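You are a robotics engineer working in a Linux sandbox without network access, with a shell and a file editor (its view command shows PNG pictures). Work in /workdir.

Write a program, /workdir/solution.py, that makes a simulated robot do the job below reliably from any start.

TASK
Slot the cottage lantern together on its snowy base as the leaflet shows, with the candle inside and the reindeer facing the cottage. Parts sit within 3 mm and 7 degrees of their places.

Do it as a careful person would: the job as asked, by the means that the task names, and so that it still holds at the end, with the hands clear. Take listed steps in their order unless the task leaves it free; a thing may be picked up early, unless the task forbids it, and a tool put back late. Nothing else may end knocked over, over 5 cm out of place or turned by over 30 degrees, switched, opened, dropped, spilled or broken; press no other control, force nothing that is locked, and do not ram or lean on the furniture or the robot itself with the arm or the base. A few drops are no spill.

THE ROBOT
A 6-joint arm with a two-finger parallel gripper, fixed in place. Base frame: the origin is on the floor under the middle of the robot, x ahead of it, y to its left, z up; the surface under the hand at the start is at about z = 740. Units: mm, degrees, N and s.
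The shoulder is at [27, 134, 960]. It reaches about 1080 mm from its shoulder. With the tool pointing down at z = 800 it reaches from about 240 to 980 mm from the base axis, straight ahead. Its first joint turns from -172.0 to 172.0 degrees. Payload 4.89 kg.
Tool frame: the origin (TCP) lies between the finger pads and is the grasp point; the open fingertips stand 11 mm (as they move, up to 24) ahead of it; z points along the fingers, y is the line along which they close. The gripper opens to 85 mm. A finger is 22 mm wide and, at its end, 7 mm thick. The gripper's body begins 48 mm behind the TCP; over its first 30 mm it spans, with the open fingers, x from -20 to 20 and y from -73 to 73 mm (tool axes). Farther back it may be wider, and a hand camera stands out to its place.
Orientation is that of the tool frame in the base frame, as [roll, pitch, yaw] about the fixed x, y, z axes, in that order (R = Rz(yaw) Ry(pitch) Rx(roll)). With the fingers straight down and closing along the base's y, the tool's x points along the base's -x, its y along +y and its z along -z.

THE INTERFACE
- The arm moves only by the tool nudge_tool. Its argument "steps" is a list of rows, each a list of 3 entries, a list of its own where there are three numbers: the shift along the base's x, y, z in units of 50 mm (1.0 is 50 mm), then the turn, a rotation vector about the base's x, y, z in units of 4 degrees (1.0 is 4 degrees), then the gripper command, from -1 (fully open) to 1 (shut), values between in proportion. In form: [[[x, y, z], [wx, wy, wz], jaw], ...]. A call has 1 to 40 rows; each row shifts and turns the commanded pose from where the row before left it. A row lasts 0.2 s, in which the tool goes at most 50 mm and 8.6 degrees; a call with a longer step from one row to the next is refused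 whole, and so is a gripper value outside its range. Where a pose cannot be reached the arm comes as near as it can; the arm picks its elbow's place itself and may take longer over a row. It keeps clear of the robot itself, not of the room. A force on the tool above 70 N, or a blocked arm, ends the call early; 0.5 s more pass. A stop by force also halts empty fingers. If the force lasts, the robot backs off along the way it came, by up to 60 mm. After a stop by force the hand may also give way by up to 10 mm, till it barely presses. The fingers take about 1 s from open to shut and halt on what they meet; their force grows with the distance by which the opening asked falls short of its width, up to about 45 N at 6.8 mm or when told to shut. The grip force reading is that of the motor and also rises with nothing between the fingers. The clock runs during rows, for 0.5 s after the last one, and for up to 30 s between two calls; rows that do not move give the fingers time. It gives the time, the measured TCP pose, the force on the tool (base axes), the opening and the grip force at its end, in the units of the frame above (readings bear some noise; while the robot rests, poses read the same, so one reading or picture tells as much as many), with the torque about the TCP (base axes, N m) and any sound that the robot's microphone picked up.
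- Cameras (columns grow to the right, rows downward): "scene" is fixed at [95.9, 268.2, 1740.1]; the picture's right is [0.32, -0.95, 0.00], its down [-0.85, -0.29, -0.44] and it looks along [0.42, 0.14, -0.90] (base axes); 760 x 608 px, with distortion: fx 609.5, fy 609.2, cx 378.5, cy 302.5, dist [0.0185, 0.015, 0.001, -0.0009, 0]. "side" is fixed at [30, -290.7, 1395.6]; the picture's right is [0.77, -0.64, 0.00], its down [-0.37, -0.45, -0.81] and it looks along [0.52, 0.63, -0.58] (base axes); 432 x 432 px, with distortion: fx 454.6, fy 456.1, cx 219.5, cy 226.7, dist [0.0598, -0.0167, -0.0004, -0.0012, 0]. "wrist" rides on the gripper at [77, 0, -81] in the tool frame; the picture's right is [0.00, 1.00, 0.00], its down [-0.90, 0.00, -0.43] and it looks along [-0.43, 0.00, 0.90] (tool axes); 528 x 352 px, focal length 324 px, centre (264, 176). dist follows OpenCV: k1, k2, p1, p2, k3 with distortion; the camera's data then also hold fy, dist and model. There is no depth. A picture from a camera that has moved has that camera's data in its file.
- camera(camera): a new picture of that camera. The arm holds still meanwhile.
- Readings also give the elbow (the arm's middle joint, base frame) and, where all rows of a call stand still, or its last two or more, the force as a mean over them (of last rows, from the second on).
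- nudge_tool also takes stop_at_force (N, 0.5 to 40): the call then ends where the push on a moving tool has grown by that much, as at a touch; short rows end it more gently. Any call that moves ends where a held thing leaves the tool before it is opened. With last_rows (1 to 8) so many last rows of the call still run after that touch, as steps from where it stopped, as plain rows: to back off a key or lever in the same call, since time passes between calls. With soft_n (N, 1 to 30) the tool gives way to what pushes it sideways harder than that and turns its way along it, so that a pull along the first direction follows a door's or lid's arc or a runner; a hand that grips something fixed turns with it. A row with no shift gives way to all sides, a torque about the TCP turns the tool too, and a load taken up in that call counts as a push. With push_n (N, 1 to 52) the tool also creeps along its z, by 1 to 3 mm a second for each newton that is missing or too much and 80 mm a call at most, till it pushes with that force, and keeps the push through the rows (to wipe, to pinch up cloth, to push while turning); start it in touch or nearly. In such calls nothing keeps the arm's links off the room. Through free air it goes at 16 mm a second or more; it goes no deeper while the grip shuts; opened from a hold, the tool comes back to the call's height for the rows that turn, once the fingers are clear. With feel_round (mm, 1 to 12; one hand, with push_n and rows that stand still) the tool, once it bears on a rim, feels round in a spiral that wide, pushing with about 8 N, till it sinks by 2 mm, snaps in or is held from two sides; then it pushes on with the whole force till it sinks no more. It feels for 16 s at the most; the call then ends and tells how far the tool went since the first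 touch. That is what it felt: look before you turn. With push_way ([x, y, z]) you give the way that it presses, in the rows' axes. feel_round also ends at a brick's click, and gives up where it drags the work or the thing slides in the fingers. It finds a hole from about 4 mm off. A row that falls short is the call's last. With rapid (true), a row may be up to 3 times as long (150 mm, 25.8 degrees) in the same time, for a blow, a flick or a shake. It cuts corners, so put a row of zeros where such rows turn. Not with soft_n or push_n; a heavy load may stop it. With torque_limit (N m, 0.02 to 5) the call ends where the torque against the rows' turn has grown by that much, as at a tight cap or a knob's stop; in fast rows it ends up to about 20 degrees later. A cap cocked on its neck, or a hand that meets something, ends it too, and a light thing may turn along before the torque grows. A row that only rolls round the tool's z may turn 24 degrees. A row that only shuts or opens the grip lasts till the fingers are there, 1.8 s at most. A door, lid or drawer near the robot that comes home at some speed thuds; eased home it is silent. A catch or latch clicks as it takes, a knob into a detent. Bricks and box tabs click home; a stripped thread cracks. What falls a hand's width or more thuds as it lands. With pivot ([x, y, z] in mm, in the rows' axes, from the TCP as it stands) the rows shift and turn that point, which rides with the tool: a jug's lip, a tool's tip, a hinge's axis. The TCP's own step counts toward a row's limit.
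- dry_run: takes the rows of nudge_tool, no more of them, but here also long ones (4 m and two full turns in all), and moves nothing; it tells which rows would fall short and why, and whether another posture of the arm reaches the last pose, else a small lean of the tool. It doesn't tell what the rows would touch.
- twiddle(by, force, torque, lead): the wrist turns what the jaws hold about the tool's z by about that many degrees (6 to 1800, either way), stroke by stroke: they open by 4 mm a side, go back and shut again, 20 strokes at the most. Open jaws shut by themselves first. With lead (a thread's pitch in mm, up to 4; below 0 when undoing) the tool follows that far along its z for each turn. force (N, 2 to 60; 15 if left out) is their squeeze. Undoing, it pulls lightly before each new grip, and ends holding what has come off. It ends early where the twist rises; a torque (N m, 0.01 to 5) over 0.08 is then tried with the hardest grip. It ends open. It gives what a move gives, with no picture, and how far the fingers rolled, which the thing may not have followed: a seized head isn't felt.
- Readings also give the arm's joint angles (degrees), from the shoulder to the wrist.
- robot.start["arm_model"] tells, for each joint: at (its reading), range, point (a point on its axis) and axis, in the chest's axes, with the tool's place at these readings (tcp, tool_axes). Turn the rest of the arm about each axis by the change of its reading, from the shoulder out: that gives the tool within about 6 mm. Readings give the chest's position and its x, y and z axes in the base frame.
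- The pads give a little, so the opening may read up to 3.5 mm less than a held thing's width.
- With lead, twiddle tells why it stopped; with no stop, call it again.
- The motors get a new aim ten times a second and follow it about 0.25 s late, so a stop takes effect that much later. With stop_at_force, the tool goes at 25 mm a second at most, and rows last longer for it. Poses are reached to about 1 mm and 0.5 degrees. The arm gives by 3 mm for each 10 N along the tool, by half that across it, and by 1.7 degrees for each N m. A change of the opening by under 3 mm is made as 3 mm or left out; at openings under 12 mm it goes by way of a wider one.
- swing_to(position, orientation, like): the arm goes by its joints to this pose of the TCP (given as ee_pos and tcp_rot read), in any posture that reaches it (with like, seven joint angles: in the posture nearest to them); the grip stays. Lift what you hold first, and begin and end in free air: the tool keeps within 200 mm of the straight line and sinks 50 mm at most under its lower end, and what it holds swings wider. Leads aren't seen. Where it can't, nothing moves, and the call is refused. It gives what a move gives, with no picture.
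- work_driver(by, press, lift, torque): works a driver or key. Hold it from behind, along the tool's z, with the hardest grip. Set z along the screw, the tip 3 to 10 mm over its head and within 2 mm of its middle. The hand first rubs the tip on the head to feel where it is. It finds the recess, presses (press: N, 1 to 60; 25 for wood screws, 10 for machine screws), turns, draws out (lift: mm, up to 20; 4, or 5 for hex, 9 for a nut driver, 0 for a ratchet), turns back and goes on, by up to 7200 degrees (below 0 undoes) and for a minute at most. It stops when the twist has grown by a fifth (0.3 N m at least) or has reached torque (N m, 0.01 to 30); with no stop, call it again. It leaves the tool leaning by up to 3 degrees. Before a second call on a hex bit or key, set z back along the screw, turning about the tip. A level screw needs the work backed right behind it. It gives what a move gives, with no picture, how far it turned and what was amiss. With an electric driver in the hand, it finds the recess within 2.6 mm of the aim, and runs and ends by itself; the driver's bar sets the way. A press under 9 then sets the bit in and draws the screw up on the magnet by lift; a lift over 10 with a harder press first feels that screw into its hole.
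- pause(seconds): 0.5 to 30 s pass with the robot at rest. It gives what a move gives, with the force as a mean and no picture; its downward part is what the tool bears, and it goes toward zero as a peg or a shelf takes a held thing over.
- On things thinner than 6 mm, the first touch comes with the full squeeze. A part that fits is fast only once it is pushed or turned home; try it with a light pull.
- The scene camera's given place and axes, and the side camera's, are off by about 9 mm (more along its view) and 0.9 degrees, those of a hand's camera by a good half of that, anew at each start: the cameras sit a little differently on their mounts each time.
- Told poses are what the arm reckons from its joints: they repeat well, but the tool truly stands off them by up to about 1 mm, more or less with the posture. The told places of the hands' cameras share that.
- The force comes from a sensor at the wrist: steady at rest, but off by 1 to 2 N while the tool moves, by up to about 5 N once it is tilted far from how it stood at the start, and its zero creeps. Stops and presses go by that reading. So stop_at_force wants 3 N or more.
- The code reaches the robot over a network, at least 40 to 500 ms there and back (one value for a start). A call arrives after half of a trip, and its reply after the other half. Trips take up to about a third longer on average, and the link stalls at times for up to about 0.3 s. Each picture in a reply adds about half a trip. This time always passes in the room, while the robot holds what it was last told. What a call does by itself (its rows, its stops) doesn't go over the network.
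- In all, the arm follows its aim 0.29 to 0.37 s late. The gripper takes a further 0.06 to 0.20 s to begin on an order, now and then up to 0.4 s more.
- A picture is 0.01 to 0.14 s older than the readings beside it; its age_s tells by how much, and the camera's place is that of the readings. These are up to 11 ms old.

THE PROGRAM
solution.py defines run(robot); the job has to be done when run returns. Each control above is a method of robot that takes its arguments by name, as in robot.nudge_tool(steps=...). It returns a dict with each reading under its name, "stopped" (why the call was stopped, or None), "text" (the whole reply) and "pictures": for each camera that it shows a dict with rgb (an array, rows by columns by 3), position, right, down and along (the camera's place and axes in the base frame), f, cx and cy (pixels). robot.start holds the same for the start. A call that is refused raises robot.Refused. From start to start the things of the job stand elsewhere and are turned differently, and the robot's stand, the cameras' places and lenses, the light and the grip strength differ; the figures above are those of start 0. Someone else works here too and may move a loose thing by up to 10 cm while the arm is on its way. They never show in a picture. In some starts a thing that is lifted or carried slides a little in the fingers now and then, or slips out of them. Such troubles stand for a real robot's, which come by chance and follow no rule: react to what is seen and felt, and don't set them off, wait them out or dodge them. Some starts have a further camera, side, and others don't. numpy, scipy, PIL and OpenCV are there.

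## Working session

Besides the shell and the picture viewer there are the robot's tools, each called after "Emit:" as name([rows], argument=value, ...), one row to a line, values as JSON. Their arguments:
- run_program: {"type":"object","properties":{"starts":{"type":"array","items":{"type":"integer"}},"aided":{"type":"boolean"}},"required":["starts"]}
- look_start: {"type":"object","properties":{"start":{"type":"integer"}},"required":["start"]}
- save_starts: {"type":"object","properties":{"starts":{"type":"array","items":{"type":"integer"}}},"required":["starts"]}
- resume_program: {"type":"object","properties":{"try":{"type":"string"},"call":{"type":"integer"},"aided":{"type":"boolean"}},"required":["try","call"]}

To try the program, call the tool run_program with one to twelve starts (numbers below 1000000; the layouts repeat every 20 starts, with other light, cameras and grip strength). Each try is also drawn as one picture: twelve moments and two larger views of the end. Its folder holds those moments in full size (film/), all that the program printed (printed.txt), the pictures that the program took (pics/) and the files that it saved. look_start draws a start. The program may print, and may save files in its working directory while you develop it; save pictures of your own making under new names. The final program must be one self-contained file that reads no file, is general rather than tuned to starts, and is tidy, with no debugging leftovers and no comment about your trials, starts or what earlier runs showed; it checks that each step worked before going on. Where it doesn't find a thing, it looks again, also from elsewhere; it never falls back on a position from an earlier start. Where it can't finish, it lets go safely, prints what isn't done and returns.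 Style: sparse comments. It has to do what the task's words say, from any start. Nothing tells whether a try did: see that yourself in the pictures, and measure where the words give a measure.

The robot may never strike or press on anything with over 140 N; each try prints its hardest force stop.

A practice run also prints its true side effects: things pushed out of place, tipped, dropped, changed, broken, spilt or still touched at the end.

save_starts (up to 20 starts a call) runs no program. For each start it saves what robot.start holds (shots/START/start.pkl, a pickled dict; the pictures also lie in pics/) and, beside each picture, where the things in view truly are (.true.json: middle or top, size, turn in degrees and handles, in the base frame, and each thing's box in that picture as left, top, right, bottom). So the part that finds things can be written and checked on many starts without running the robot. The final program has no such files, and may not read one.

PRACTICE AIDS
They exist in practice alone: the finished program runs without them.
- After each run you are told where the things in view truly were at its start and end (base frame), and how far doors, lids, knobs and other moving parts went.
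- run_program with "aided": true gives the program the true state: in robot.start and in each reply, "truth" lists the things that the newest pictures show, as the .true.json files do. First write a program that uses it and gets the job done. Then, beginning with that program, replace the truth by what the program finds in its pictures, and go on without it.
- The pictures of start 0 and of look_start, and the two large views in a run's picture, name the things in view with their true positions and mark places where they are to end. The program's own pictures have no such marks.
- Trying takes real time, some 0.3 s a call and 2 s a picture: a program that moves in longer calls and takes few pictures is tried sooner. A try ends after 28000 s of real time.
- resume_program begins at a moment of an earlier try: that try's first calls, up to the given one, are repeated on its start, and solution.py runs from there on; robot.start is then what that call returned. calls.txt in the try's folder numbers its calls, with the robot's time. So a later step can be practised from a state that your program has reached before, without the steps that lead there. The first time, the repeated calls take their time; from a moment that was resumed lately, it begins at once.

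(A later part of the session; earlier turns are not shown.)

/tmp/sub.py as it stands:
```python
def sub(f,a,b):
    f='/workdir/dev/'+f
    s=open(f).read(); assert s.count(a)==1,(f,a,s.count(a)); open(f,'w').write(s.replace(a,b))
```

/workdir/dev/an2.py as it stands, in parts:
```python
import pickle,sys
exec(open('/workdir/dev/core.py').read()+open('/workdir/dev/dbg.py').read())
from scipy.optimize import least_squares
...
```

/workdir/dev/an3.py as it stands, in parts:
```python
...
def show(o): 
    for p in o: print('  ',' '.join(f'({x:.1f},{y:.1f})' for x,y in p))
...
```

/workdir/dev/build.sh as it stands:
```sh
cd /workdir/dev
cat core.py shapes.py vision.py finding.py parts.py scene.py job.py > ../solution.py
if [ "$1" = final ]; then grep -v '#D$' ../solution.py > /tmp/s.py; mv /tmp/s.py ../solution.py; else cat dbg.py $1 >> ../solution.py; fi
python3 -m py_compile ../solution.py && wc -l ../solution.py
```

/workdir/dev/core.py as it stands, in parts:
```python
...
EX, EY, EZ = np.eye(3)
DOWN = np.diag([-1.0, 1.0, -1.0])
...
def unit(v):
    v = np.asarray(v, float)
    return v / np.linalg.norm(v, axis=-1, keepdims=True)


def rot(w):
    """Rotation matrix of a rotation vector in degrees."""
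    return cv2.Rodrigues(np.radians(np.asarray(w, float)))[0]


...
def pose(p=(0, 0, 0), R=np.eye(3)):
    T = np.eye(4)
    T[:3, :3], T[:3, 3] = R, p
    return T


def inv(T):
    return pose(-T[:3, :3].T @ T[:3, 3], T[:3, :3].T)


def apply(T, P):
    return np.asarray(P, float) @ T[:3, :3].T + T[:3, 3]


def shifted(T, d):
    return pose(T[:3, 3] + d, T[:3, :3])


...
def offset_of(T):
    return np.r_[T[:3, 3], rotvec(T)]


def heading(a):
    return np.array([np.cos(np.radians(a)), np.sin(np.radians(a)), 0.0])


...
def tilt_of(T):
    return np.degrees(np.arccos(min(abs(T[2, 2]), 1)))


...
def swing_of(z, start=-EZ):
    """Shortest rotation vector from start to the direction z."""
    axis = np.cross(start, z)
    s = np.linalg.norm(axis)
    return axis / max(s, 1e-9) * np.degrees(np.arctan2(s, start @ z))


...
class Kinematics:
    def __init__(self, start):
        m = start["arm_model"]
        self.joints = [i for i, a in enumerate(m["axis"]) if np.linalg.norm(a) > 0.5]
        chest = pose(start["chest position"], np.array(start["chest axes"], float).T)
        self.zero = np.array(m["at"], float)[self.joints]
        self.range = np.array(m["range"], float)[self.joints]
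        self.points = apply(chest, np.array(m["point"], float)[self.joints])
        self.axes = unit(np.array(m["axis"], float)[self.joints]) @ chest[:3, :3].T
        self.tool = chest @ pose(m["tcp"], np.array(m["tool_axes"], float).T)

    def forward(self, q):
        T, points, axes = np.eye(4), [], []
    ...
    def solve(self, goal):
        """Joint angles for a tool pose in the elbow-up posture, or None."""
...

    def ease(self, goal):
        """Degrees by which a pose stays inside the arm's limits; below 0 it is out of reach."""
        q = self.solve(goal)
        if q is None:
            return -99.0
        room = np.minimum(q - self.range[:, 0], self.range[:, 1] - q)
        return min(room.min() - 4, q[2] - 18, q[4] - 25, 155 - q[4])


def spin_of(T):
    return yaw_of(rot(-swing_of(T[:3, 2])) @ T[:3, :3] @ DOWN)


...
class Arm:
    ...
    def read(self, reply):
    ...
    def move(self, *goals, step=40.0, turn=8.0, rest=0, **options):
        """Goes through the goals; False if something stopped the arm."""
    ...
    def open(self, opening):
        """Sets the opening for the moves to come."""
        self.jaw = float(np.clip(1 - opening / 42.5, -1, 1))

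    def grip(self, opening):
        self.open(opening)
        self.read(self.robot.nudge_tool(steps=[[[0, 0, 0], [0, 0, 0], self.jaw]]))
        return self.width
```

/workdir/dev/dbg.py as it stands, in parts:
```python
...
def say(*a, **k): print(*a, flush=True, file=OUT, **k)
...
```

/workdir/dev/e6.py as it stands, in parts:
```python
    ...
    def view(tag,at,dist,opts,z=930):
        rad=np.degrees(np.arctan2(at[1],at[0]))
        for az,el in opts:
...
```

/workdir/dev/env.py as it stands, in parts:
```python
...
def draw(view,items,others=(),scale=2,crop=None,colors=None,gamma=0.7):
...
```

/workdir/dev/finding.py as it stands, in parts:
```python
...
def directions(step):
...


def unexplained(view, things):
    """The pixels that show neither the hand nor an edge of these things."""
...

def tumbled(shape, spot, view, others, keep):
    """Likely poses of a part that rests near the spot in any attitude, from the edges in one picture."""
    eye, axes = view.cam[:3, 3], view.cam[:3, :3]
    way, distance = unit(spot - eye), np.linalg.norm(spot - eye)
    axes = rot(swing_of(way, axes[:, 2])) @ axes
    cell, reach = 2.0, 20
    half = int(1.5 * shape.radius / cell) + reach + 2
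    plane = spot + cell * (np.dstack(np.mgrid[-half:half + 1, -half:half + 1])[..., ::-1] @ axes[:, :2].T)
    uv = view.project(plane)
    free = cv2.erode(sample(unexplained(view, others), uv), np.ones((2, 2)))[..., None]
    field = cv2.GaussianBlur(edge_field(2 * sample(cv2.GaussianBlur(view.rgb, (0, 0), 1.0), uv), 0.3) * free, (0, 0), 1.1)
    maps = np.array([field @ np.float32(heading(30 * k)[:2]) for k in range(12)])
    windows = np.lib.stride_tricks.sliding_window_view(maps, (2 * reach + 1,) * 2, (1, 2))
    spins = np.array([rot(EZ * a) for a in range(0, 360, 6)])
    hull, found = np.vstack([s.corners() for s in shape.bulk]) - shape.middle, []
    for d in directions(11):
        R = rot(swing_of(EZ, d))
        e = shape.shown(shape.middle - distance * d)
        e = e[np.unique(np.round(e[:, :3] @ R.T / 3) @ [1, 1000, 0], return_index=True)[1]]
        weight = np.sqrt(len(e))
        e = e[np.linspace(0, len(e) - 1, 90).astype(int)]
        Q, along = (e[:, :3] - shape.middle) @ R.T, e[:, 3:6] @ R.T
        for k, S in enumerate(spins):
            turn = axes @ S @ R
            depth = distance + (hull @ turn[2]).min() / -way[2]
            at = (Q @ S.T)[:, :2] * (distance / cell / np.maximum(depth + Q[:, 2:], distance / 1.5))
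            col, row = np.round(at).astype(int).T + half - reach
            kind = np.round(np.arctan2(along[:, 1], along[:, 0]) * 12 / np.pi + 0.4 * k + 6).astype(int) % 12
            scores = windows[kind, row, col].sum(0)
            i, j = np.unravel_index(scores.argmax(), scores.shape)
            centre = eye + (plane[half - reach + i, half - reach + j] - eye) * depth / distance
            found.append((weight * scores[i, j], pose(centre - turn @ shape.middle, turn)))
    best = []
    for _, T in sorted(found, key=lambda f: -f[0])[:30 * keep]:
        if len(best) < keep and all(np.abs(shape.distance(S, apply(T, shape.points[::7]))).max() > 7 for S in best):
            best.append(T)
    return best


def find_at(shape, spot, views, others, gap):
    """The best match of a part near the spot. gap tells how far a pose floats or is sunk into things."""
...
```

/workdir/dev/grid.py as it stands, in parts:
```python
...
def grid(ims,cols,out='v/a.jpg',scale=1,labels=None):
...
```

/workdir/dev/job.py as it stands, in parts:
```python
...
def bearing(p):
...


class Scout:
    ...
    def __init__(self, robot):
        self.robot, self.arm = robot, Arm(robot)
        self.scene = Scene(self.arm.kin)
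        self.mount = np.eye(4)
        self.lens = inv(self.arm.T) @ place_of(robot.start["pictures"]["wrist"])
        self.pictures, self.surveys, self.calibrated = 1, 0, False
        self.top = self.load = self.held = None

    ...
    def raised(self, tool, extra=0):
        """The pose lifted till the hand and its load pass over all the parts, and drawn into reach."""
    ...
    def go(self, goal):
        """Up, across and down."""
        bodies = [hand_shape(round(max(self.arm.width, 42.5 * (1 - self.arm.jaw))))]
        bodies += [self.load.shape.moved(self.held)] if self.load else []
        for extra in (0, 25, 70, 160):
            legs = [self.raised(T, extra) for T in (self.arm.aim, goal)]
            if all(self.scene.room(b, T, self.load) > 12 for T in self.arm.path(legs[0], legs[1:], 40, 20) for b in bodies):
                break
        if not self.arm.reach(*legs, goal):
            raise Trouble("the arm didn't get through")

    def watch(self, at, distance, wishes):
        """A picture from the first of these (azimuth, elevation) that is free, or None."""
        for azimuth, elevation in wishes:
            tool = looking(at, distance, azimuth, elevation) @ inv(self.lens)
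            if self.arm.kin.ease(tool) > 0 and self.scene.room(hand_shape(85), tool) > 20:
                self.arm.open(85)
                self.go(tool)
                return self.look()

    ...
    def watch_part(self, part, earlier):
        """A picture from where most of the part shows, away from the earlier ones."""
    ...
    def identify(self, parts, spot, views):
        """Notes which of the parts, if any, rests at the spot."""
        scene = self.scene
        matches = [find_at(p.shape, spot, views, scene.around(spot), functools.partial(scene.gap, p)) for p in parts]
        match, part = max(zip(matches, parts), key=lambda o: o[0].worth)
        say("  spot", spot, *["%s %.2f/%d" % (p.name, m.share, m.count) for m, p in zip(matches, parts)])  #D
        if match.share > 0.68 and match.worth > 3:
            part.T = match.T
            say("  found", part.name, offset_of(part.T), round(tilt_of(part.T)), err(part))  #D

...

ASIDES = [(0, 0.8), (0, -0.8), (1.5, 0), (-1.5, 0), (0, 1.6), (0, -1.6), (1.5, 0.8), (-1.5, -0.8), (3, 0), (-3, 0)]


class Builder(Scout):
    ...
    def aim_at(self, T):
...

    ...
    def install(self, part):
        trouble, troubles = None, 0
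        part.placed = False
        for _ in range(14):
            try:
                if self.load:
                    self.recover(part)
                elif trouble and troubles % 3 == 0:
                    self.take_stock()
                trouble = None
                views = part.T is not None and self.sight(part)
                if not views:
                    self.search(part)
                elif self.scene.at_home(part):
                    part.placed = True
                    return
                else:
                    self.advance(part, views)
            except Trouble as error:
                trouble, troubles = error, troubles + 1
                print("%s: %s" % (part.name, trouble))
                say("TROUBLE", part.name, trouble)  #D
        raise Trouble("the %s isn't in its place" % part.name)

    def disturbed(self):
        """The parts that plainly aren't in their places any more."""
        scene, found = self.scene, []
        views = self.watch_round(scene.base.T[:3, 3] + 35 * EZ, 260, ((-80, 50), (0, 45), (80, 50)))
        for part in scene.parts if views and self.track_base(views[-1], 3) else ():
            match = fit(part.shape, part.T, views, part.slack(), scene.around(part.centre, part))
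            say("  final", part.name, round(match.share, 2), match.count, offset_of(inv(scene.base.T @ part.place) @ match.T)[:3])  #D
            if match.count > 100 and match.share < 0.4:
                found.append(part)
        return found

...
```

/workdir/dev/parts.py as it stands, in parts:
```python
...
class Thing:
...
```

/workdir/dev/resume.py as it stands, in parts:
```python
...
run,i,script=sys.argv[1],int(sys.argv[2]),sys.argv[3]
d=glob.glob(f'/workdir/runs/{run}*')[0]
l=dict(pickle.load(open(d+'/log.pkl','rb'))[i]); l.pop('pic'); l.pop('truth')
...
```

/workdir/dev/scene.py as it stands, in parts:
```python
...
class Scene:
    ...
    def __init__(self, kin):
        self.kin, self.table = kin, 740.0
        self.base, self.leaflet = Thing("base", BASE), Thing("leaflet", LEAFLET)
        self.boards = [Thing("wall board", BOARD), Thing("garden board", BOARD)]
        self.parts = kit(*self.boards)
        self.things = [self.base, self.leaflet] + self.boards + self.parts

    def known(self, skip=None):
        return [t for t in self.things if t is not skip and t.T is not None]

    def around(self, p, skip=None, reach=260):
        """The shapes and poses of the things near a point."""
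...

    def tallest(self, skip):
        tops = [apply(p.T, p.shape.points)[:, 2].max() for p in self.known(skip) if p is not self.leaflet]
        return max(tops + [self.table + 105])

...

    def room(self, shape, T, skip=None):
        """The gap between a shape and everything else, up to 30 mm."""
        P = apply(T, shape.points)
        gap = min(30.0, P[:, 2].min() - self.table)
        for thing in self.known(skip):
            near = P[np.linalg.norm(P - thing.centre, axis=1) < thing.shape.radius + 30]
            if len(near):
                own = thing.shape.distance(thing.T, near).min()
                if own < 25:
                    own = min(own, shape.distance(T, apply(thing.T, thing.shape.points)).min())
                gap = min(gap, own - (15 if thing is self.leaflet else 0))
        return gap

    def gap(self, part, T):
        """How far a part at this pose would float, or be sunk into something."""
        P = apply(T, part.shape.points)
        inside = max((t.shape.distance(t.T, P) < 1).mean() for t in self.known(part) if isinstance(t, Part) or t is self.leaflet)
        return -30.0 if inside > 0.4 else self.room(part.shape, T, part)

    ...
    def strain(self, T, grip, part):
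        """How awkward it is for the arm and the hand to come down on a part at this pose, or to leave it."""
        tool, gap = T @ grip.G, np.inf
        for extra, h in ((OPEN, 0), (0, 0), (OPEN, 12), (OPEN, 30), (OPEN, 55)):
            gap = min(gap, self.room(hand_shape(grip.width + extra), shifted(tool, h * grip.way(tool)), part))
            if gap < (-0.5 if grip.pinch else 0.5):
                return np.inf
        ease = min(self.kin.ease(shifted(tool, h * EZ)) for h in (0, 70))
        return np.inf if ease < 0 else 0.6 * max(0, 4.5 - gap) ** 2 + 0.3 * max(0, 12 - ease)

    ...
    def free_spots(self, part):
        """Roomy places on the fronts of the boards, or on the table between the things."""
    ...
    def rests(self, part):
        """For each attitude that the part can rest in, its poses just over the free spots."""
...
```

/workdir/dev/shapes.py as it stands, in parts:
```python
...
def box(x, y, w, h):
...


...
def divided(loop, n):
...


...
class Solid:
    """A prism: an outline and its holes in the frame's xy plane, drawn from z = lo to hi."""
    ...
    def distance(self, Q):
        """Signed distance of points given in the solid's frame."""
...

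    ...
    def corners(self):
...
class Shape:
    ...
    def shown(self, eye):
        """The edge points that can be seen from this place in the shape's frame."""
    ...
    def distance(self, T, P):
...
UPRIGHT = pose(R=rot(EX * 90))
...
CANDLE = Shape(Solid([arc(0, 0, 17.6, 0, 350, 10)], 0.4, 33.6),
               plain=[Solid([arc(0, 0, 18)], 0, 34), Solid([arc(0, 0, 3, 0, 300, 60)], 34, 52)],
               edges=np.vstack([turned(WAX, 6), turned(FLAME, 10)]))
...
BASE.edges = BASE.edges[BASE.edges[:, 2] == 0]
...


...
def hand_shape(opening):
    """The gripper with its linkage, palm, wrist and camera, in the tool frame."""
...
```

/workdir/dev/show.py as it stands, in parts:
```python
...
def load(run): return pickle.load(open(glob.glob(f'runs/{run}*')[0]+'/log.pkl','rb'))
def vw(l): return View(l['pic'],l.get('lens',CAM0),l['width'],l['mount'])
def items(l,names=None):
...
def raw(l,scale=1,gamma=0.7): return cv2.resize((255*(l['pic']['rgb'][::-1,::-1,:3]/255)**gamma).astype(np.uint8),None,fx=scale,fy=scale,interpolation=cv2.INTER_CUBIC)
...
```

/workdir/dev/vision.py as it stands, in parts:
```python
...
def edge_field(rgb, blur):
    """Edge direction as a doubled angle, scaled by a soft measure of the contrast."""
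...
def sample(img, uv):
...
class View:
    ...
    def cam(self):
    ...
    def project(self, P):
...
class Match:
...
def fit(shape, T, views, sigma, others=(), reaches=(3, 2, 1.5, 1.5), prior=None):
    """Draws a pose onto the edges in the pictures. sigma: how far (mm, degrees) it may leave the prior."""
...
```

View /workdir/v/a.jpg

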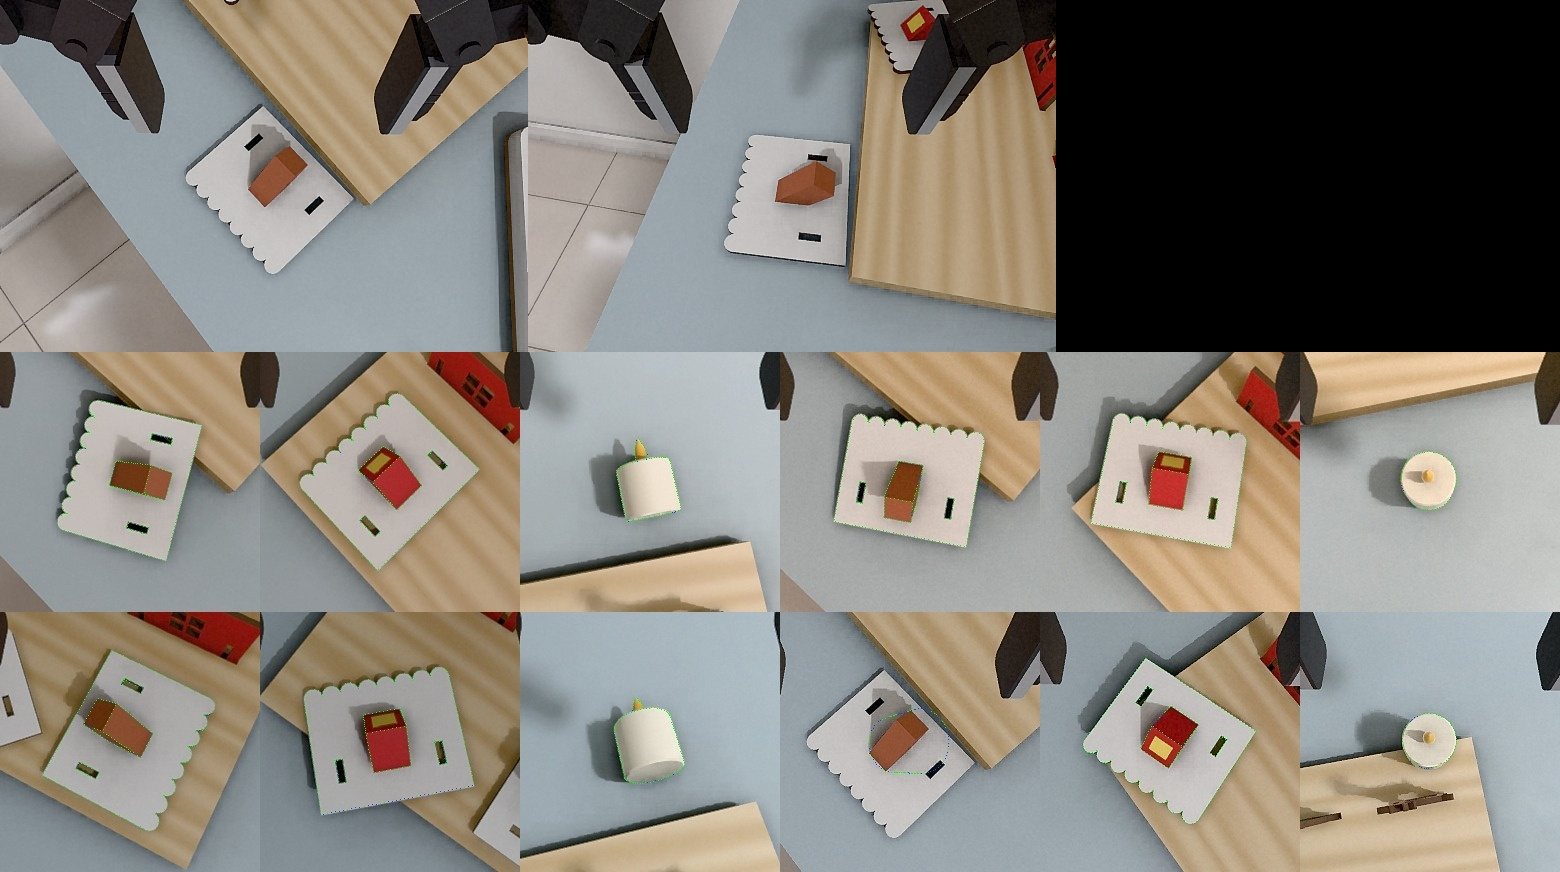

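```bash
cd /workdir; sed -i "s|def load(run): .*|def load(run): return pickle.load(open(sorted(glob.glob(f'runs/{run}*'))[0]+'/log.pkl','rb'))|" dev/show.py; sed -i "s|d=glob.glob(f'/workdir/runs/{run}\*')\[0\]|d=sorted(glob.glob(f'/workdir/runs/{run}*'))[0]|" dev/resume.py
cat >> dev/show.py <<'E'
def builder(l,s=0):
    class R: start=pickle.load(open(f'shots/{s}/start.pkl','rb'))
    j=Builder(R); j.scene.table=l['table']; j.mount[:]=l['mount']
    for t in j.scene.things: t.T=l['things'][t.name]
    for p in j.scene.parts: p.placed=p.name in l['placed']
    j.P={p.name:p for p in j.scene.parts}
    return j
E
python3 - <<'E'
exec(open('/workdir/dev/show.py').read())
L=load('014_start1'); L9=load('014_start9')
grid([raw(L[67]),raw(L[68]),raw(L[69]),draw(vw(L[105]),items(L[106]),scale=1),raw(L[106]),draw(vw(L9[48]),items(L9[48]),scale=1)],3)
j=builder(load('014_start11')[-1],11)
def go(T): print(offset_of(T)[:3],T[:3,2]*10,j.arm.kin.solve(T),j.arm.kin.ease(T),j.arm.kin.forward(j.arm.kin.solve(T))[1])
j.go=go; j.look=lambda:1
j.watch_part(j.scene.parts[0],[])
print(j.arm.kin.range)
E
```

```text
[296.6 -26.5 877.3] [ 2.5  2.3 -9.4] [ -68.1  -52.3  157.4   97.9   71.8 -112. ] 2.6208387955888384 [[  60.    -0.1  959.9]
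 [ 188.    51.4  959.9]
 [ -58.9  314.5 1219.9]
 [  82.2  -36.7 1117.9]
 [ 200.1   10.6 1117.9]
 [ 261.7  -58.7 1011.1]]
[[-170.  170.]
 [ -95.  112.]
 [   2.  164.]
 [ -66.  273.]
 [-170.  170.]
 [-175.  175.]]
```

View /workdir/v/a.jpg

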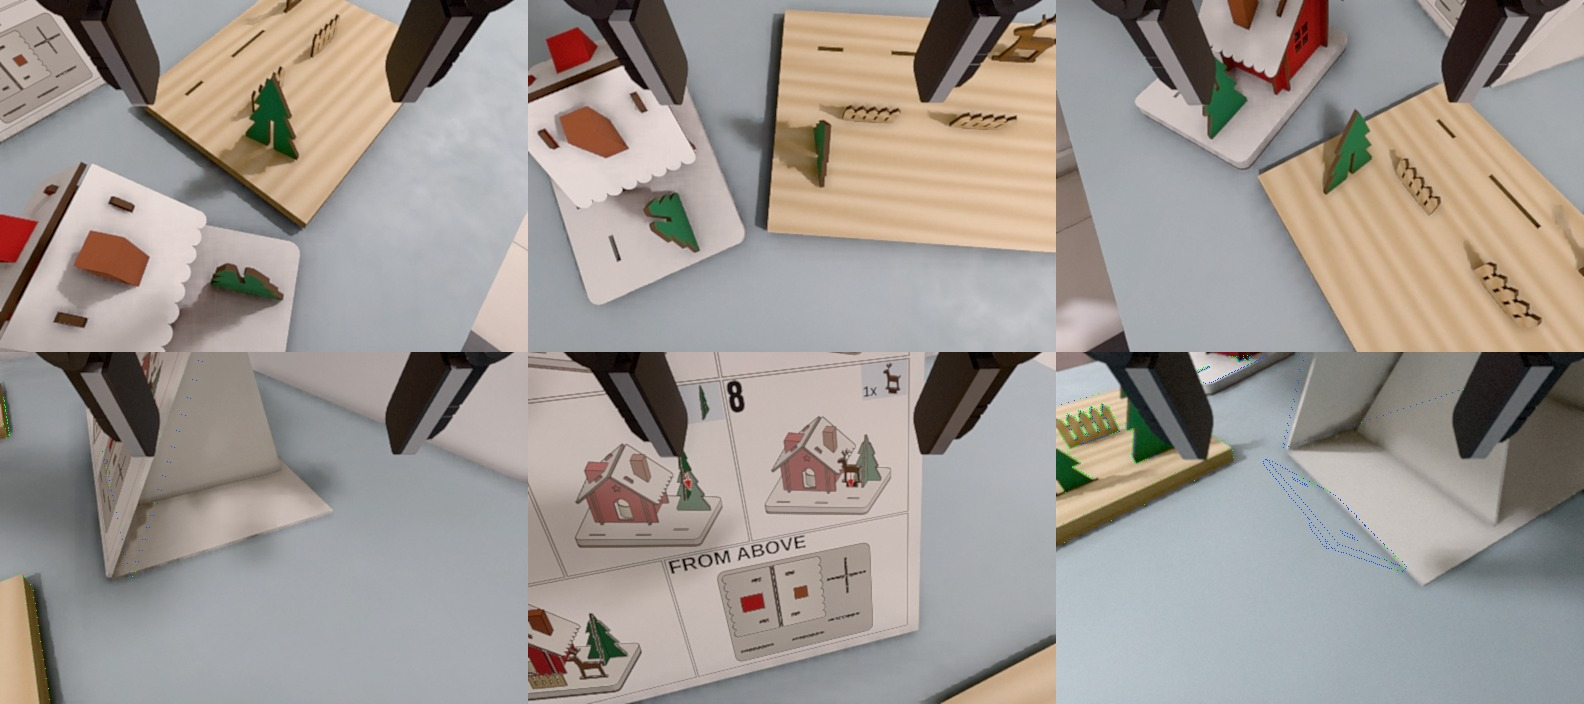

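```bash
cd /workdir; cat > /tmp/t.py <<'E'
exec(open('/workdir/dev/show.py').read())
L=load('014_start1'); j=builder(L[69]); sc=j.scene; p=j.P['pointed fir half']
vs=[vw(l) for l in L[67:70]]
print([t for t in L[0]['truth']+L[5]['truth'] if 'leaflet' in t['name']][:1])
print(offset_of(sc.leaflet.T))
T=pose([561,24,755],rot(EZ*9)); spot=np.array([567,39,748.]); o=sc.around(spot)
m=fit(p.shape,T,vs,[20]*6,o,(6,3,2,1.5)); print(m.share,m.count,sc.gap(p,m.T),offset_of(m.T)); T=m.T
for v in vs:
    eye=v.cam[:3,3]; c=apply(T,p.shape.middle); way=unit(spot-eye); q=eye+(c-eye)*np.linalg.norm(spot-eye)/((c-eye)@way)
    print('offset in plane',np.linalg.norm(q-spot))
    c=tumbled(p.shape,spot,v,o,20)
    print([int(np.abs(p.shape.distance(T,apply(S,p.shape.points))).max()) for S in c])
    print([int(100*fit(p.shape,S,vs,[20]*6,o,(10,6,3)).share) for S in c])
E
python3 /tmp/t.py
```

```text
[{'name': 'cottage lantern leaflet', 'centre': [884.0, 233.0, 873.0], 'size': [420.0, 193.0, 265.0], 'yaw': -99.0, 'tilt': 0, 'foot_top_z': [740.0, 1005.0]}]
[799.8 242.2 742.2   0.1   0.2 -97.8]
0.872 625 0.0008613374727701739 [560.7  23.1 755.1  -0.2  -0.2   9.4]
offset in plane 42.606737552819425
[75, 65, 73, 72, 64, 66, 63, 77, 71, 82, 71, 77, 62, 73, 71, 75, 80, 71, 81, 70]
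[35, 43, 38, 30, 33, 33, 38, 35, 36, 32, 38, 38, 46, 42, 38, 35, 31, 33, 36, 40]
offset in plane 21.027418672666858
[69, 65, 54, 66, 55, 51, 54, 63, 62, 54, 70, 62, 62, 61, 61, 73, 64, 55, 70, 71]
[30, 31, 33, 33, 34, 31, 36, 43, 46, 39, 37, 43, 35, 39, 47, 34, 44, 36, 30, 30]
offset in plane 15.865781476886442
[43, 41, 52, 46, 43, 45, 58, 51, 55, 50, 59, 44, 37, 33, 44, 49, 53, 43, 63, 52]
[35, 40, 48, 42, 39, 36, 41, 45, 36, 47, 38, 44, 34, 43, 37, 43, 45, 37, 42, 44]
```

```bash
cd /workdir; python3 - <<'E'
exec(open('/tmp/sub.py').read())
sub('finding.py','''    field = cv2.GaussianBlur(edge_field(2 * sample(cv2.GaussianBlur(view.rgb, (0, 0), 1.0), uv), 0.3) * free, (0, 0), 1.1)
''','''    field = edge_field(sample(cv2.GaussianBlur(view.rgb, (0, 0), 1.0), uv), 0.3) * free
    field = (cv2.GaussianBlur(field, (0, 0), 1.0) - cv2.GaussianBlur(field, (0, 0), 3.5)) * free
''')
sub('shapes.py','''LEAFLET = Shape(Solid([divided(box(0, 148.5, 420, 297), 6)], -2, 0, pose(R=rot(EX * 63)), spacing=10, cell=2))''',
'''STAND = Solid([divided([(0, 0), (193, 0), (140, 265), (130, 265)], 6)], -210, 210, pose(R=rot(EZ * 90)) @ UPRIGHT, 15, 2)
LEAFLET = Shape(Solid([box(0, 148.5, 420, 297)], -2, 0, pose(R=rot(EX * 63)), spacing=10, cell=2), plain=[STAND])''')
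E
python3 /tmp/t.py
```

```text
[{'name': 'cottage lantern leaflet', 'centre': [884.0, 233.0, 873.0], 'size': [420.0, 193.0, 265.0], 'yaw': -99.0, 'tilt': 0, 'foot_top_z': [740.0, 1005.0]}]
[799.8 242.2 742.2   0.1   0.2 -97.8]
0.872 625 0.0008613374727701739 [560.7  23.1 755.1  -0.2  -0.2   9.4]
offset in plane 42.606737552819425
[14, 13, 22, 31, 65, 72, 35, 61, 46, 71, 78, 76, 76, 71, 28, 65, 45, 74, 72, 43]
[52, 51, 47, 34, 37, 37, 31, 35, 37, 33, 32, 34, 35, 36, 48, 32, 27, 37, 32, 48]
offset in plane 21.027418672666858
[58, 74, 54, 67, 60, 54, 70, 56, 54, 63, 53, 10, 62, 73, 22, 69, 74, 71, 68, 30]
[46, 46, 33, 37, 36, 39, 47, 33, 36, 31, 33, 54, 35, 49, 38, 40, 47, 44, 43, 41]
offset in plane 15.865781476886442
[68, 43, 70, 22, 32, 43, 63, 28, 32, 34, 37, 15, 63, 48, 18, 64, 29, 46, 37, 27]
[43, 33, 41, 49, 38, 37, 39, 35, 38, 39, 37, 45, 42, 39, 51, 39, 45, 39, 36, 46]
```

```bash
cd /workdir; python3 - <<'E'
exec(open('/tmp/sub.py').read())
s=open('dev/finding.py').read()
i=s.index('def tumbled'); 
s=s[:i]+'''def tumbled(shape, spot, view, others, keep):
    """Likely poses of a part that rests near the spot in any attitude, from the edges in one picture."""
    eye, mid = view.cam[:3, 3], spot + 18 * EZ
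    way, distance = unit(mid - eye), np.linalg.norm(mid - eye)
    axes = rot(swing_of(way, view.cam[:3, 2])) @ view.cam[:3, :3]
    cell, reach = 2.0, 20
    half = int(1.5 * shape.radius / cell) + reach + 2
    plane = mid + cell * (np.dstack(np.mgrid[-half:half + 1, -half:half + 1])[..., ::-1] @ axes[:, :2].T)
    uv = view.project(plane)
    free = cv2.erode(sample(unexplained(view, others), uv), np.ones((2, 2)))[..., None]
    field = edge_field(sample(cv2.GaussianBlur(view.rgb, (0, 0), 1.0), uv), 0.3) * free
    field = (cv2.GaussianBlur(field, (0, 0), 1.0) - cv2.GaussianBlur(field, (0, 0), 4)) * free
    maps = np.array([field @ np.float32(heading(30 * k)[:2]) for k in range(12)])
    windows = np.lib.stride_tricks.sliding_window_view(maps, (2 * reach + 1,) * 2, (1, 2))
    spins = np.array([rot(EZ * a) for a in range(0, 360, 5)])
    hull, found = np.vstack([s.corners() for s in shape.bulk]) - shape.middle, []
    for d in directions(9):
        R = rot(swing_of(EZ, d))
        e = shape.shown(shape.middle - distance * d)
        e = e[np.unique(np.round(e[:, :3] @ R.T / 3) @ [1, 1000, 0], return_index=True)[1]]
        weight = np.sqrt(len(e))
        e = e[np.linspace(0, len(e) - 1, 90).astype(int)]
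        Q, along = (e[:, :3] - shape.middle) @ R.T, e[:, 3:6] @ R.T
        for k, S in enumerate(spins):
            turn = axes @ S @ R
            depth = (spot[2] - (hull @ turn[2]).min() - eye[2]) / way[2]
            at = (Q @ S.T)[:, :2] * (distance / cell / np.maximum(depth + Q[:, 2:], distance / 1.5))
            col, row = np.round(at).astype(int).T + half - reach
            kind = np.round(np.arctan2(along[:, 1], along[:, 0]) * 12 / np.pi + k / 3 + 6).astype(int) % 12
            scores = windows[kind, row, col].sum(0)
            i, j = np.unravel_index(scores.argmax(), scores.shape)
            found.append((weight * scores[i, j], turn, depth, plane[half - reach + i, half - reach + j] - eye))
    best = []
    for _, turn, depth, ray in sorted(found, key=lambda f: -f[0])[:20 * keep]:
        turn = rot(swing_of(unit(ray), way)) @ turn
        T = pose(eye + depth * unit(ray) - turn @ shape.middle, turn)
        if all(np.abs(shape.distance(S, apply(T, shape.points[::7]))).max() > 6 for S in best):
            best.append(T)
            if len(best) == keep:
                break
    return best


def find_at(shape, spot, views, others, gap):
    """The best match of a part near the spot. gap tells how far a pose floats or is sunk into things."""
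    def ranked(matches):
        return sorted(matches, key=lambda m: -m.worth)

    sigma, rough = np.array([20] * 5 + [0.1 if shape is CANDLE else 20]), []
    for view in views:
        singles = (fit(shape, T, [view], sigma / 4, others, (4, 2.5, 1.5)) for T in tumbled(shape, spot, view, others, 40))
        for single in ranked(singles)[:6]:
            ray = unit(apply(single.T, shape.middle) - view.cam[:3, 3])
            rough += ranked(fit(shape, shifted(single.T, d * ray), views, sigma, others, (7, 3)) for d in (-20, -10, 0, 10, 20))[:1]
    fine = (fit(shape, m.T, views, sigma, others, (4, 3, 2, 1.5, 1.5)) for m in ranked(rough)[:8])
    return next((m for m in ranked(fine) if abs(gap(m.T)) < 5), Match(None))
'''
open('dev/finding.py','w').write(s)
E
cat > /tmp/t.py <<'E'
exec(open('/workdir/dev/show.py').read())
for run,i,name in (('014_start1',67,'pointed fir half'),('014_start8',30,'door gable'),('012_start1',87,'left fence'),('012_start8',19,'door gable'),('012_start11',30,'left wall'),('012_start11',42,'dormer roof'))[int(sys.argv[1])::2]:
    L=load(run); L[i].setdefault('placed',[]); j=builder(L[i]); sc=j.scene; p=j.P[name]; p.T=None
    vs=[vw(l) for l in L[i:i+3]]
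    key=name.split()[-1] if 'wall' in name or 'fence' in name else name
    c=L[i]['pic']['position']+np.array(L[i]['pic']['along'])*300
    t=min([t for l in L[i:i+3] for t in l['truth'] if key in t['name']],key=lambda t:np.linalg.norm(t['centre']-c))
    for k in range(2):
        spot=np.r_[t['centre'][:2]+np.random.randn(2)*10,748]; t0=time.time()
        m=find_at(p.shape,spot,vs,sc.around(spot),functools.partial(sc.gap,p))
        print(run,name,round(m.share,2),m.count,m.T is not None and (apply(m.T,p.shape.middle)-t['centre'],round(tilt_of(m.T))),t['tilt'],round(time.time()-t0,1),flush=True)
E
export OMP_NUM_THREADS=1 OPENBLAS_NUM_THREADS=1; (python3 /tmp/t.py 0 > /tmp/o0 2>&1 & python3 /tmp/t.py 1 > /tmp/o1 2>&1; wait); cat /tmp/o0 /tmp/o1
```

```text
014_start1 pointed fir half 0.87 626 (array([-0.5, -0.7,  0.1]), 0) 0 13.3
014_start1 pointed fir half 0.87 628 (array([-0.4, -0.7,  0.2]), 0) 0 13.3
012_start1 left fence 0.65 346 (array([ 0.9,  0.8, 13.3]), 23) 0 13.5
012_start1 left fence 0.64 343 (array([ 0.9,  1. , 13.2]), 22) 0 13.8
012_start11 left wall 0.87 786 (array([-0.6,  1. , -0.3]), 0) 0 14.2
012_start11 left wall 0.87 786 (array([-0.6,  1. , -0.4]), 0) 0 14.3
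014_start8 door gable 0.9 1476 (array([-0.1,  0.1,  0.7]), 0) 0 16.0
014_start8 door gable 0.9 1473 (array([-0.1,  0.1,  0.7]), 0) 0 16.1
012_start8 door gable 0.83 1585 (array([ 0.8,  0.3, -0.5]), 90) 90 16.5
012_start8 door gable 0.83 1586 (array([ 0.8,  0.3, -0.5]), 90) 90 17.0
012_start11 dormer roof 0.96 923 (array([-0.5,  0.9,  0.6]), 0) 0 14.0
012_start11 dormer roof 0.96 924 (array([-0.5,  0.9,  0.6]), 0) 0 13.5
```

```bash
cd /workdir; python3 - <<'E'
exec(open('/tmp/sub.py').read())
sub('shapes.py','''BOARD = Shape(Solid([divided(box(0, 0, 270, 220), 4)], -15, 0, spacing=7, cell=1))
''','''

def board_shape(*slots):
    outline = divided(box(0, 0, 270, 220), 4)
    return Shape(Solid([outline] + [box(x, y, n, 4.6) for x, y, n in slots], -15, 0, spacing=7, cell=0.5))


BOARD = board_shape()
WALL_BOARD = board_shape((65, 82, 41), (-65, 82, 41), (65, 30, 85), (-65, 30, 85))
GARDEN_BOARD = board_shape((-88, 70, 25), (0, 70, 57), (87.5, 70, 25), (-50, 0, 25), (50, 0, 25))
''')
sub('scene.py','[Thing("wall board", BOARD), Thing("garden board", BOARD)]','[Thing("wall board", WALL_BOARD), Thing("garden board", GARDEN_BOARD)]')
sub('scene.py','''    def known(self, skip=None):
        return [t for t in self.things if t is not skip and t.T is not None]''','''    def known(self, *skip):
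        return [t for t in self.things if t not in skip and t.T is not None]''')
sub('scene.py','''        tops = [apply(p.T, p.shape.points)[:, 2].max() for p in self.known(skip) if p is not self.leaflet]''','''        tops = [apply(t.T, t.shape.points)[:, 2].max() for t in self.known(skip, self.leaflet)]''')
sub('scene.py','def room(self, shape, T, skip=None):','def room(self, shape, T, *skip):')
sub('scene.py','for thing in self.known(skip):','for thing in self.known(*skip):')
sub('scene.py','''        inside = max((t.shape.distance(t.T, P) < 1).mean() for t in self.known(part) if isinstance(t, Part) or t is self.leaflet)
        return -30.0 if inside > 0.4 else self.room(part.shape, T, part)''','''        shared = max((t.shape.distance(t.T, P) < 1).mean() for t in self.known(part, self.base, *self.boards))
        return -30.0 if shared > 0.4 else self.room(part.shape, T, part, self.leaflet)''')
sub('core.py','''        self.tool = chest @ pose(m["tcp"], np.array(m["tool_axes"], float).T)
''','''        self.tool = chest @ pose(m["tcp"], np.array(m["tool_axes"], float).T)
        self.missed = []
''')
sub('core.py','''        if q is None:
            return -99.0
        room = np.minimum(q - self.range[:, 0], self.range[:, 1] - q)
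        return min(room.min() - 4, q[2] - 18, q[4] - 25, 155 - q[4])''','''        if q is None or any((np.abs(offset_of(inv(T) @ goal)) < (45, 45, 80, 10, 10, 20)).all() for T in self.missed):
            return -99.0
        room = np.minimum(q - self.range[:, 0], self.range[:, 1] - q)
        return min(room.min() - 4, q[2] - 18, 156 - q[2], q[4] - 25, 155 - q[4])''')
sub('job.py','''        if not self.arm.reach(*legs, goal):
            raise''','''        if not self.arm.reach(*legs, goal):
            say("short", offset_of(goal)[:3], offset_of(inv(goal) @ self.arm.T), self.arm.q, self.arm.stopped)  #D
            self.arm.kin.missed.append(goal)
            raise''')
sub('job.py','self.arm.kin.ease(tool) > 0 and','self.arm.kin.ease(tool) > 4 and')
sub('job.py','match.share > 0.68 and match.worth > 3','match.share > 0.68 and match.worth > 4.2')
sub('job.py','match.count > 100 and match.share < 0.4','match.count > 100 and match.share < 0.33')
sub('job.py','''                say("TROUBLE", part.name, trouble)  #D
''','''                say("TROUBLE", part.name, trouble)  #D
                if troubles == PATIENCE:
                    break
''')
sub('job.py','''(3, 0), (-3, 0)]
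''','''(3, 0), (-3, 0)]
PATIENCE = 8
''')
sub('job.py','for _ in range(14):','for _ in range(2 * PATIENCE):')
E
cat > dev/inject.py <<'E'

import random
PATIENCE = 4
_put, _install = Builder.put, Builder.install
DONE = set()
def put(self, part, place):
    rnd = random.Random(str(self.robot.start['ee_pos']) + part.name + SEED)
    if part.name not in DONE and rnd.random() < CHANCE.get(part.name.split()[-1], 0.75):
        DONE.add(part.name)
        high = pose((-15, 0, 70)) if part.is_roof else pose((0, 0, part.depth + 35))
        a, b = self.raised(self.arm.aim), self.raised(self.aim_at(self.scene.base.T @ place @ high))
        path = self.arm.path(a, [b], 15, 4); k = int(rnd.uniform(0.1, 1) * (len(path) - 1))
        self.arm.move(a); self.arm.move(path[k]); least, self.arm.least = self.arm.least, None
        self.arm.open(self.grip.width + 15); self.arm.move(path[min(k + 3, len(path) - 1)], step=15)
        say('INJECT', part.name, k, len(path)); self.arm.least = least; self.arm.grip(0)
    return _put(self, part, place)
def install(self, part):
    lost = {p.name for p in self.scene.parts[:self.scene.parts.index(part)] if not p.placed}
    if ('wall' in part.name or part.is_roof) and lost & {'door gable', 'window gable'} or 'pointed' in part.name and 'tabbed fir half' in lost: return
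    try: _install(self, part)
    except Trouble as e:
        print('FAILED', part.name); say('FAILED', part.name)
        if self.load: raise
Builder.put, Builder.install = put, install
Builder.disturbed = lambda self: []
_print = print
def print(*a, **k):
    if k.get('file') or not ':' in str(a[0]): _print(*a, **k)
SEED = 'a'
CHANCE = {'candle': 0.4}
E
bash dev/build.sh inject.py; python3 - <<'E'
exec(open('/workdir/dev/show.py').read())
j=builder(load('014_start11')[-1],11); k=j.arm.kin
for r in (280,310,343,400):
    for z in (770,880): T=pose([r,16,z],DOWN); q=k.solve(T); print(r,z,q,round(k.ease(T)),np.linalg.norm(k.forward(q)[1][3]-k.points[0]).round())
for n in ('door gable','left wall','tabbed fir half','pointed fir half','reindeer','left fence'):
    p=j.P[n]; ok=[g for g in p.spares if p.shape.distance(inv(g.G),hand_shape(g.width+2).points).min()>0.3]
    print(n,len(p.spares),len(ok),'pinches',sum(g.pinch for g in p.spares),sum(g.pinch for g in ok))
    for T in (pose([520,-20,757],rot(EZ*40)@rot(EX*90)),pose([420,170,742],rot(EZ*200)@rot(EX*-90))):
        old=p.T; p.T=T; t0=time.time()
        for a,poses in enumerate(j.scene.rests(p)):
            plan=poses and j.scene.plan(p,p.spares,poses)
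            if plan: print('   ',a,len(poses),plan[1].width,round(tilt_of(plan[0]@plan[1].G)),round(tilt_of(plan[2]@plan[1].G)),offset_of(plan[2])[:3],round(time.time()-t0,1)); break
        else: print('    none',round(time.time()-t0,1))
        p.T=old
E
```

```text
1603 ../solution.py
280 770 [-33.2  -7.7 168.  160.3  90.  -33.2] -12 92.0
280 880 [-33.2 -42.3 155.2 112.9  90.  -33.2] 1 179.0
310 770 [-28.7  -1.3 163.3 162.   90.  -28.6] -7 123.0
310 880 [-28.7 -32.3 152.5 120.2  90.  -28.6] 4 197.0
343 770 [-25.    3.6 158.1 161.7  90.  -25. ] -2 159.0
343 880 [-25.  -23.5 149.  125.5  90.  -25. ] 7 221.0
400 770 [-20.5  10.  149.2 159.2  90.  -20.5] 7 219.0
400 880 [-20.5 -11.6 142.1 130.5  90.  -20.5] 14 267.0
door gable 224 216 pinches 40 32
    2 98 68.4 30 30 [690.2  68.7 743. ] 2.1
    none 0.6
left wall 280 280 pinches 120 120
    1 120 58.6 30 60 [755.3  48.  783. ] 1.0
    none 0.9
tabbed fir half 196 196 pinches 40 40
    1 120 34 30 30 [697.9  64.2 743. ] 2.5
    none 0.5
pointed fir half 174 174 pinches 40 40
    1 116 34 30 30 [686.2  71.  743. ] 2.3
    none 0.5
reindeer 154 150 pinches 20 16
    none 0.4
    none 0.4
left fence 180 180 pinches 20 20
    0 60 47 20 70 [459.2  79.4 766.9] 0.6
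    0 60 47 20 70 [459.2  79.4 766.9] 0.5
```

```bash
cd /workdir; python3 - <<'E'
exec(open('/tmp/sub.py').read())
sub('core.py',' 156 - q[2],','')
E
cat > /tmp/t.py <<'E'
exec(open('/workdir/dev/show.py').read())
j=builder(load('014_start11')[-1],11); k=j.arm.kin; j.P['candle'].T=None
print(np.array(j.scene.free_spots(j.P['reindeer'])))
for n in ('door gable','left wall','tabbed fir half','pointed fir half','reindeer','left fence'):
    p=j.P[n]; print(n)
    for c,R in (([450,10,757],rot(EZ*40)@rot(EX*90)),([730,-20,742],rot(EZ*200)@rot(EX*-90)),([730,-20,742],rot(EZ*100)@rot(EX*-90))):
        old=p.T; p.T=pose(c,R)@pose(-p.shape.middle); t0=time.time()
        for a,poses in enumerate(j.scene.rests(p)):
            plan=poses and j.scene.plan(p,p.spares,poses)
            if plan: print('   ',a,len(poses),plan[1].width,round(tilt_of(plan[0]@plan[1].G)),round(tilt_of(plan[2]@plan[1].G)),offset_of(plan[2])[:3],round(time.time()-t0,1)); break
        else: print('    none',round(time.time()-t0,1))
        p.T=old
E
python3 /tmp/t.py
```

```text
[[726.   48.  740. ]
 [690.  -24.  740. ]
 [464.8 -60.5 754.9]
 [462.    9.4 754.9]
 [459.2  79.4 754.9]]
door gable
    0 54 56.4 30 60 [726.  48. 752.] 0.8
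    0 56 56.4 30 60 [762.  48. 752.] 0.4
    0 56 56.4 30 60 [762.  48. 752.] 0.5
left wall
    1 120 58.6 30 60 [439.4 -45.9 797.9] 1.7
    1 120 58.6 30 60 [490.1 -75.2 797.9] 1.2
    1 120 58.6 30 60 [490.1 -75.2 797.9] 1.2
tabbed fir half
    0 60 46 30 60 [726.  48. 752.] 0.7
    0 60 46 30 60 [762.  48. 752.] 0.4
    0 60 46 30 60 [464.8 -60.5 766.9] 0.5
pointed fir half
    0 60 46 30 60 [726.  48. 741.] 0.5
    0 60 46 30 60 [762.  48. 741.] 0.4
    0 60 46 40 50 [464.8 -60.5 755.9] 0.9
reindeer
    0 60 31 30 60 [723.6  48.  752. ] 0.4
    0 60 31 30 60 [764.4  48.  752. ] 0.3
    0 60 31 30 60 [764.4  48.  752. ] 0.3
left fence
    0 60 47 30 60 [459.2  79.4 766.9] 0.7
    0 60 47 30 60 [762.  48. 752.] 0.3
    0 60 47 40 50 [459.2  79.4 766.9] 0.7
```

```bash
cd /workdir; python3 - <<'E'
exec(open('/tmp/sub.py').read())
s=open('dev/core.py').read()
i=s.index('    def ease('); k=s.index('def spin_of')
s=s[:i]+'''    def margin(self, q):
        """Degrees by which a posture stays inside the limits and off the singular ones."""
        return min((q - self.range[:, 0]).min() - 4, (self.range[:, 1] - q).min() - 4, q[2] - 18, q[4] - 25, 155 - q[4])


'''+s[k:]
s=s.replace('        self.missed = []\n','')
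open('dev/core.py','w').write(s)
sub('scene.py','''        self.kin, self.table = kin, 740.0
''','''        self.kin, self.table, self.top, self.missed = kin, 740.0, None, []
''')
sub('scene.py','''    def gap(self, part, T):''','''    def ease(self, tool):
        """How well the arm takes a pose, roughly in degrees; below 0 it can't."""
        q = self.kin.solve(tool)
        if q is None or any((np.abs(offset_of(inv(T) @ tool)) < (45, 45, 80, 10, 10, 20)).all() for T in self.missed):
            return -99.0
        ease, joints = self.kin.margin(q), self.kin.forward(q)[1]
        if self.leaflet.T is not None:
            links = divided(joints[2:], 4)[:13]
            ease = min(ease, LEAFLET.distance(self.leaflet.T, links).min() / 2 - 38, links[:, 2].min() - self.table - 160)
            low, high = self.top.outline.min(0) + 60, self.top.outline.max(0) - 60
            if (joints[4:, :2] > high).any() or (joints[4:, 1] < low[1]).any():
                ease = min(ease, 2)  # there may be walls beyond the table
        return ease

    def gap(self, part, T):''')
sub('scene.py','self.kin.ease(shifted','self.ease(shifted')
s=open('dev/job.py').read()
s=s.replace('self.arm.kin.ease(','self.scene.ease(').replace('self.arm.kin.missed','self.scene.missed').replace('self.top = self.load','self.load').replace('self.top','self.scene.top')
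open('dev/job.py','w').write(s)
sub('job.py','''        while np.hypot(*tool[:2, 3]) > 600 and self.scene.ease(tool) < -4:
            tool = shifted(tool, -15 * heading(bearing(tool[:3, 3])))
        return tool
''','''        while np.hypot(*tool[:2, 3]) > 600 and not self.arm.kin.reaches(tool):
            tool = shifted(tool, -15 * heading(bearing(tool[:3, 3])))
        return tool
''')
sub('core.py','''    def margin(self, q):''','''    def reaches(self, goal):
        q = self.solve(goal)
        return q is not None and q[2] > 14

    def margin(self, q):''')
sub('show.py',"    j.P={","    j.scene.top=type('t',(),dict(outline=np.array([[290,-420],[1080,860]])))\n    j.P={")
E
python3 /tmp/t.py | head -12;  bash dev/build.sh inject.py
```

```text
[[726.   48.  740. ]
 [690.  -24.  740. ]
 [464.8 -60.5 754.9]
 [462.    9.4 754.9]
 [459.2  79.4 754.9]]
door gable
    0 54 56.4 30 60 [462.    9.4 766.9] 4.2
    none 0.9
    none 1.0
left wall
    2 96 58.6 0 0 [447.3  34.8 757.9] 36.4
    2 100 58.6 0 0 [464.8 -31.2 757.9] 14.9
1616 ../solution.py
```

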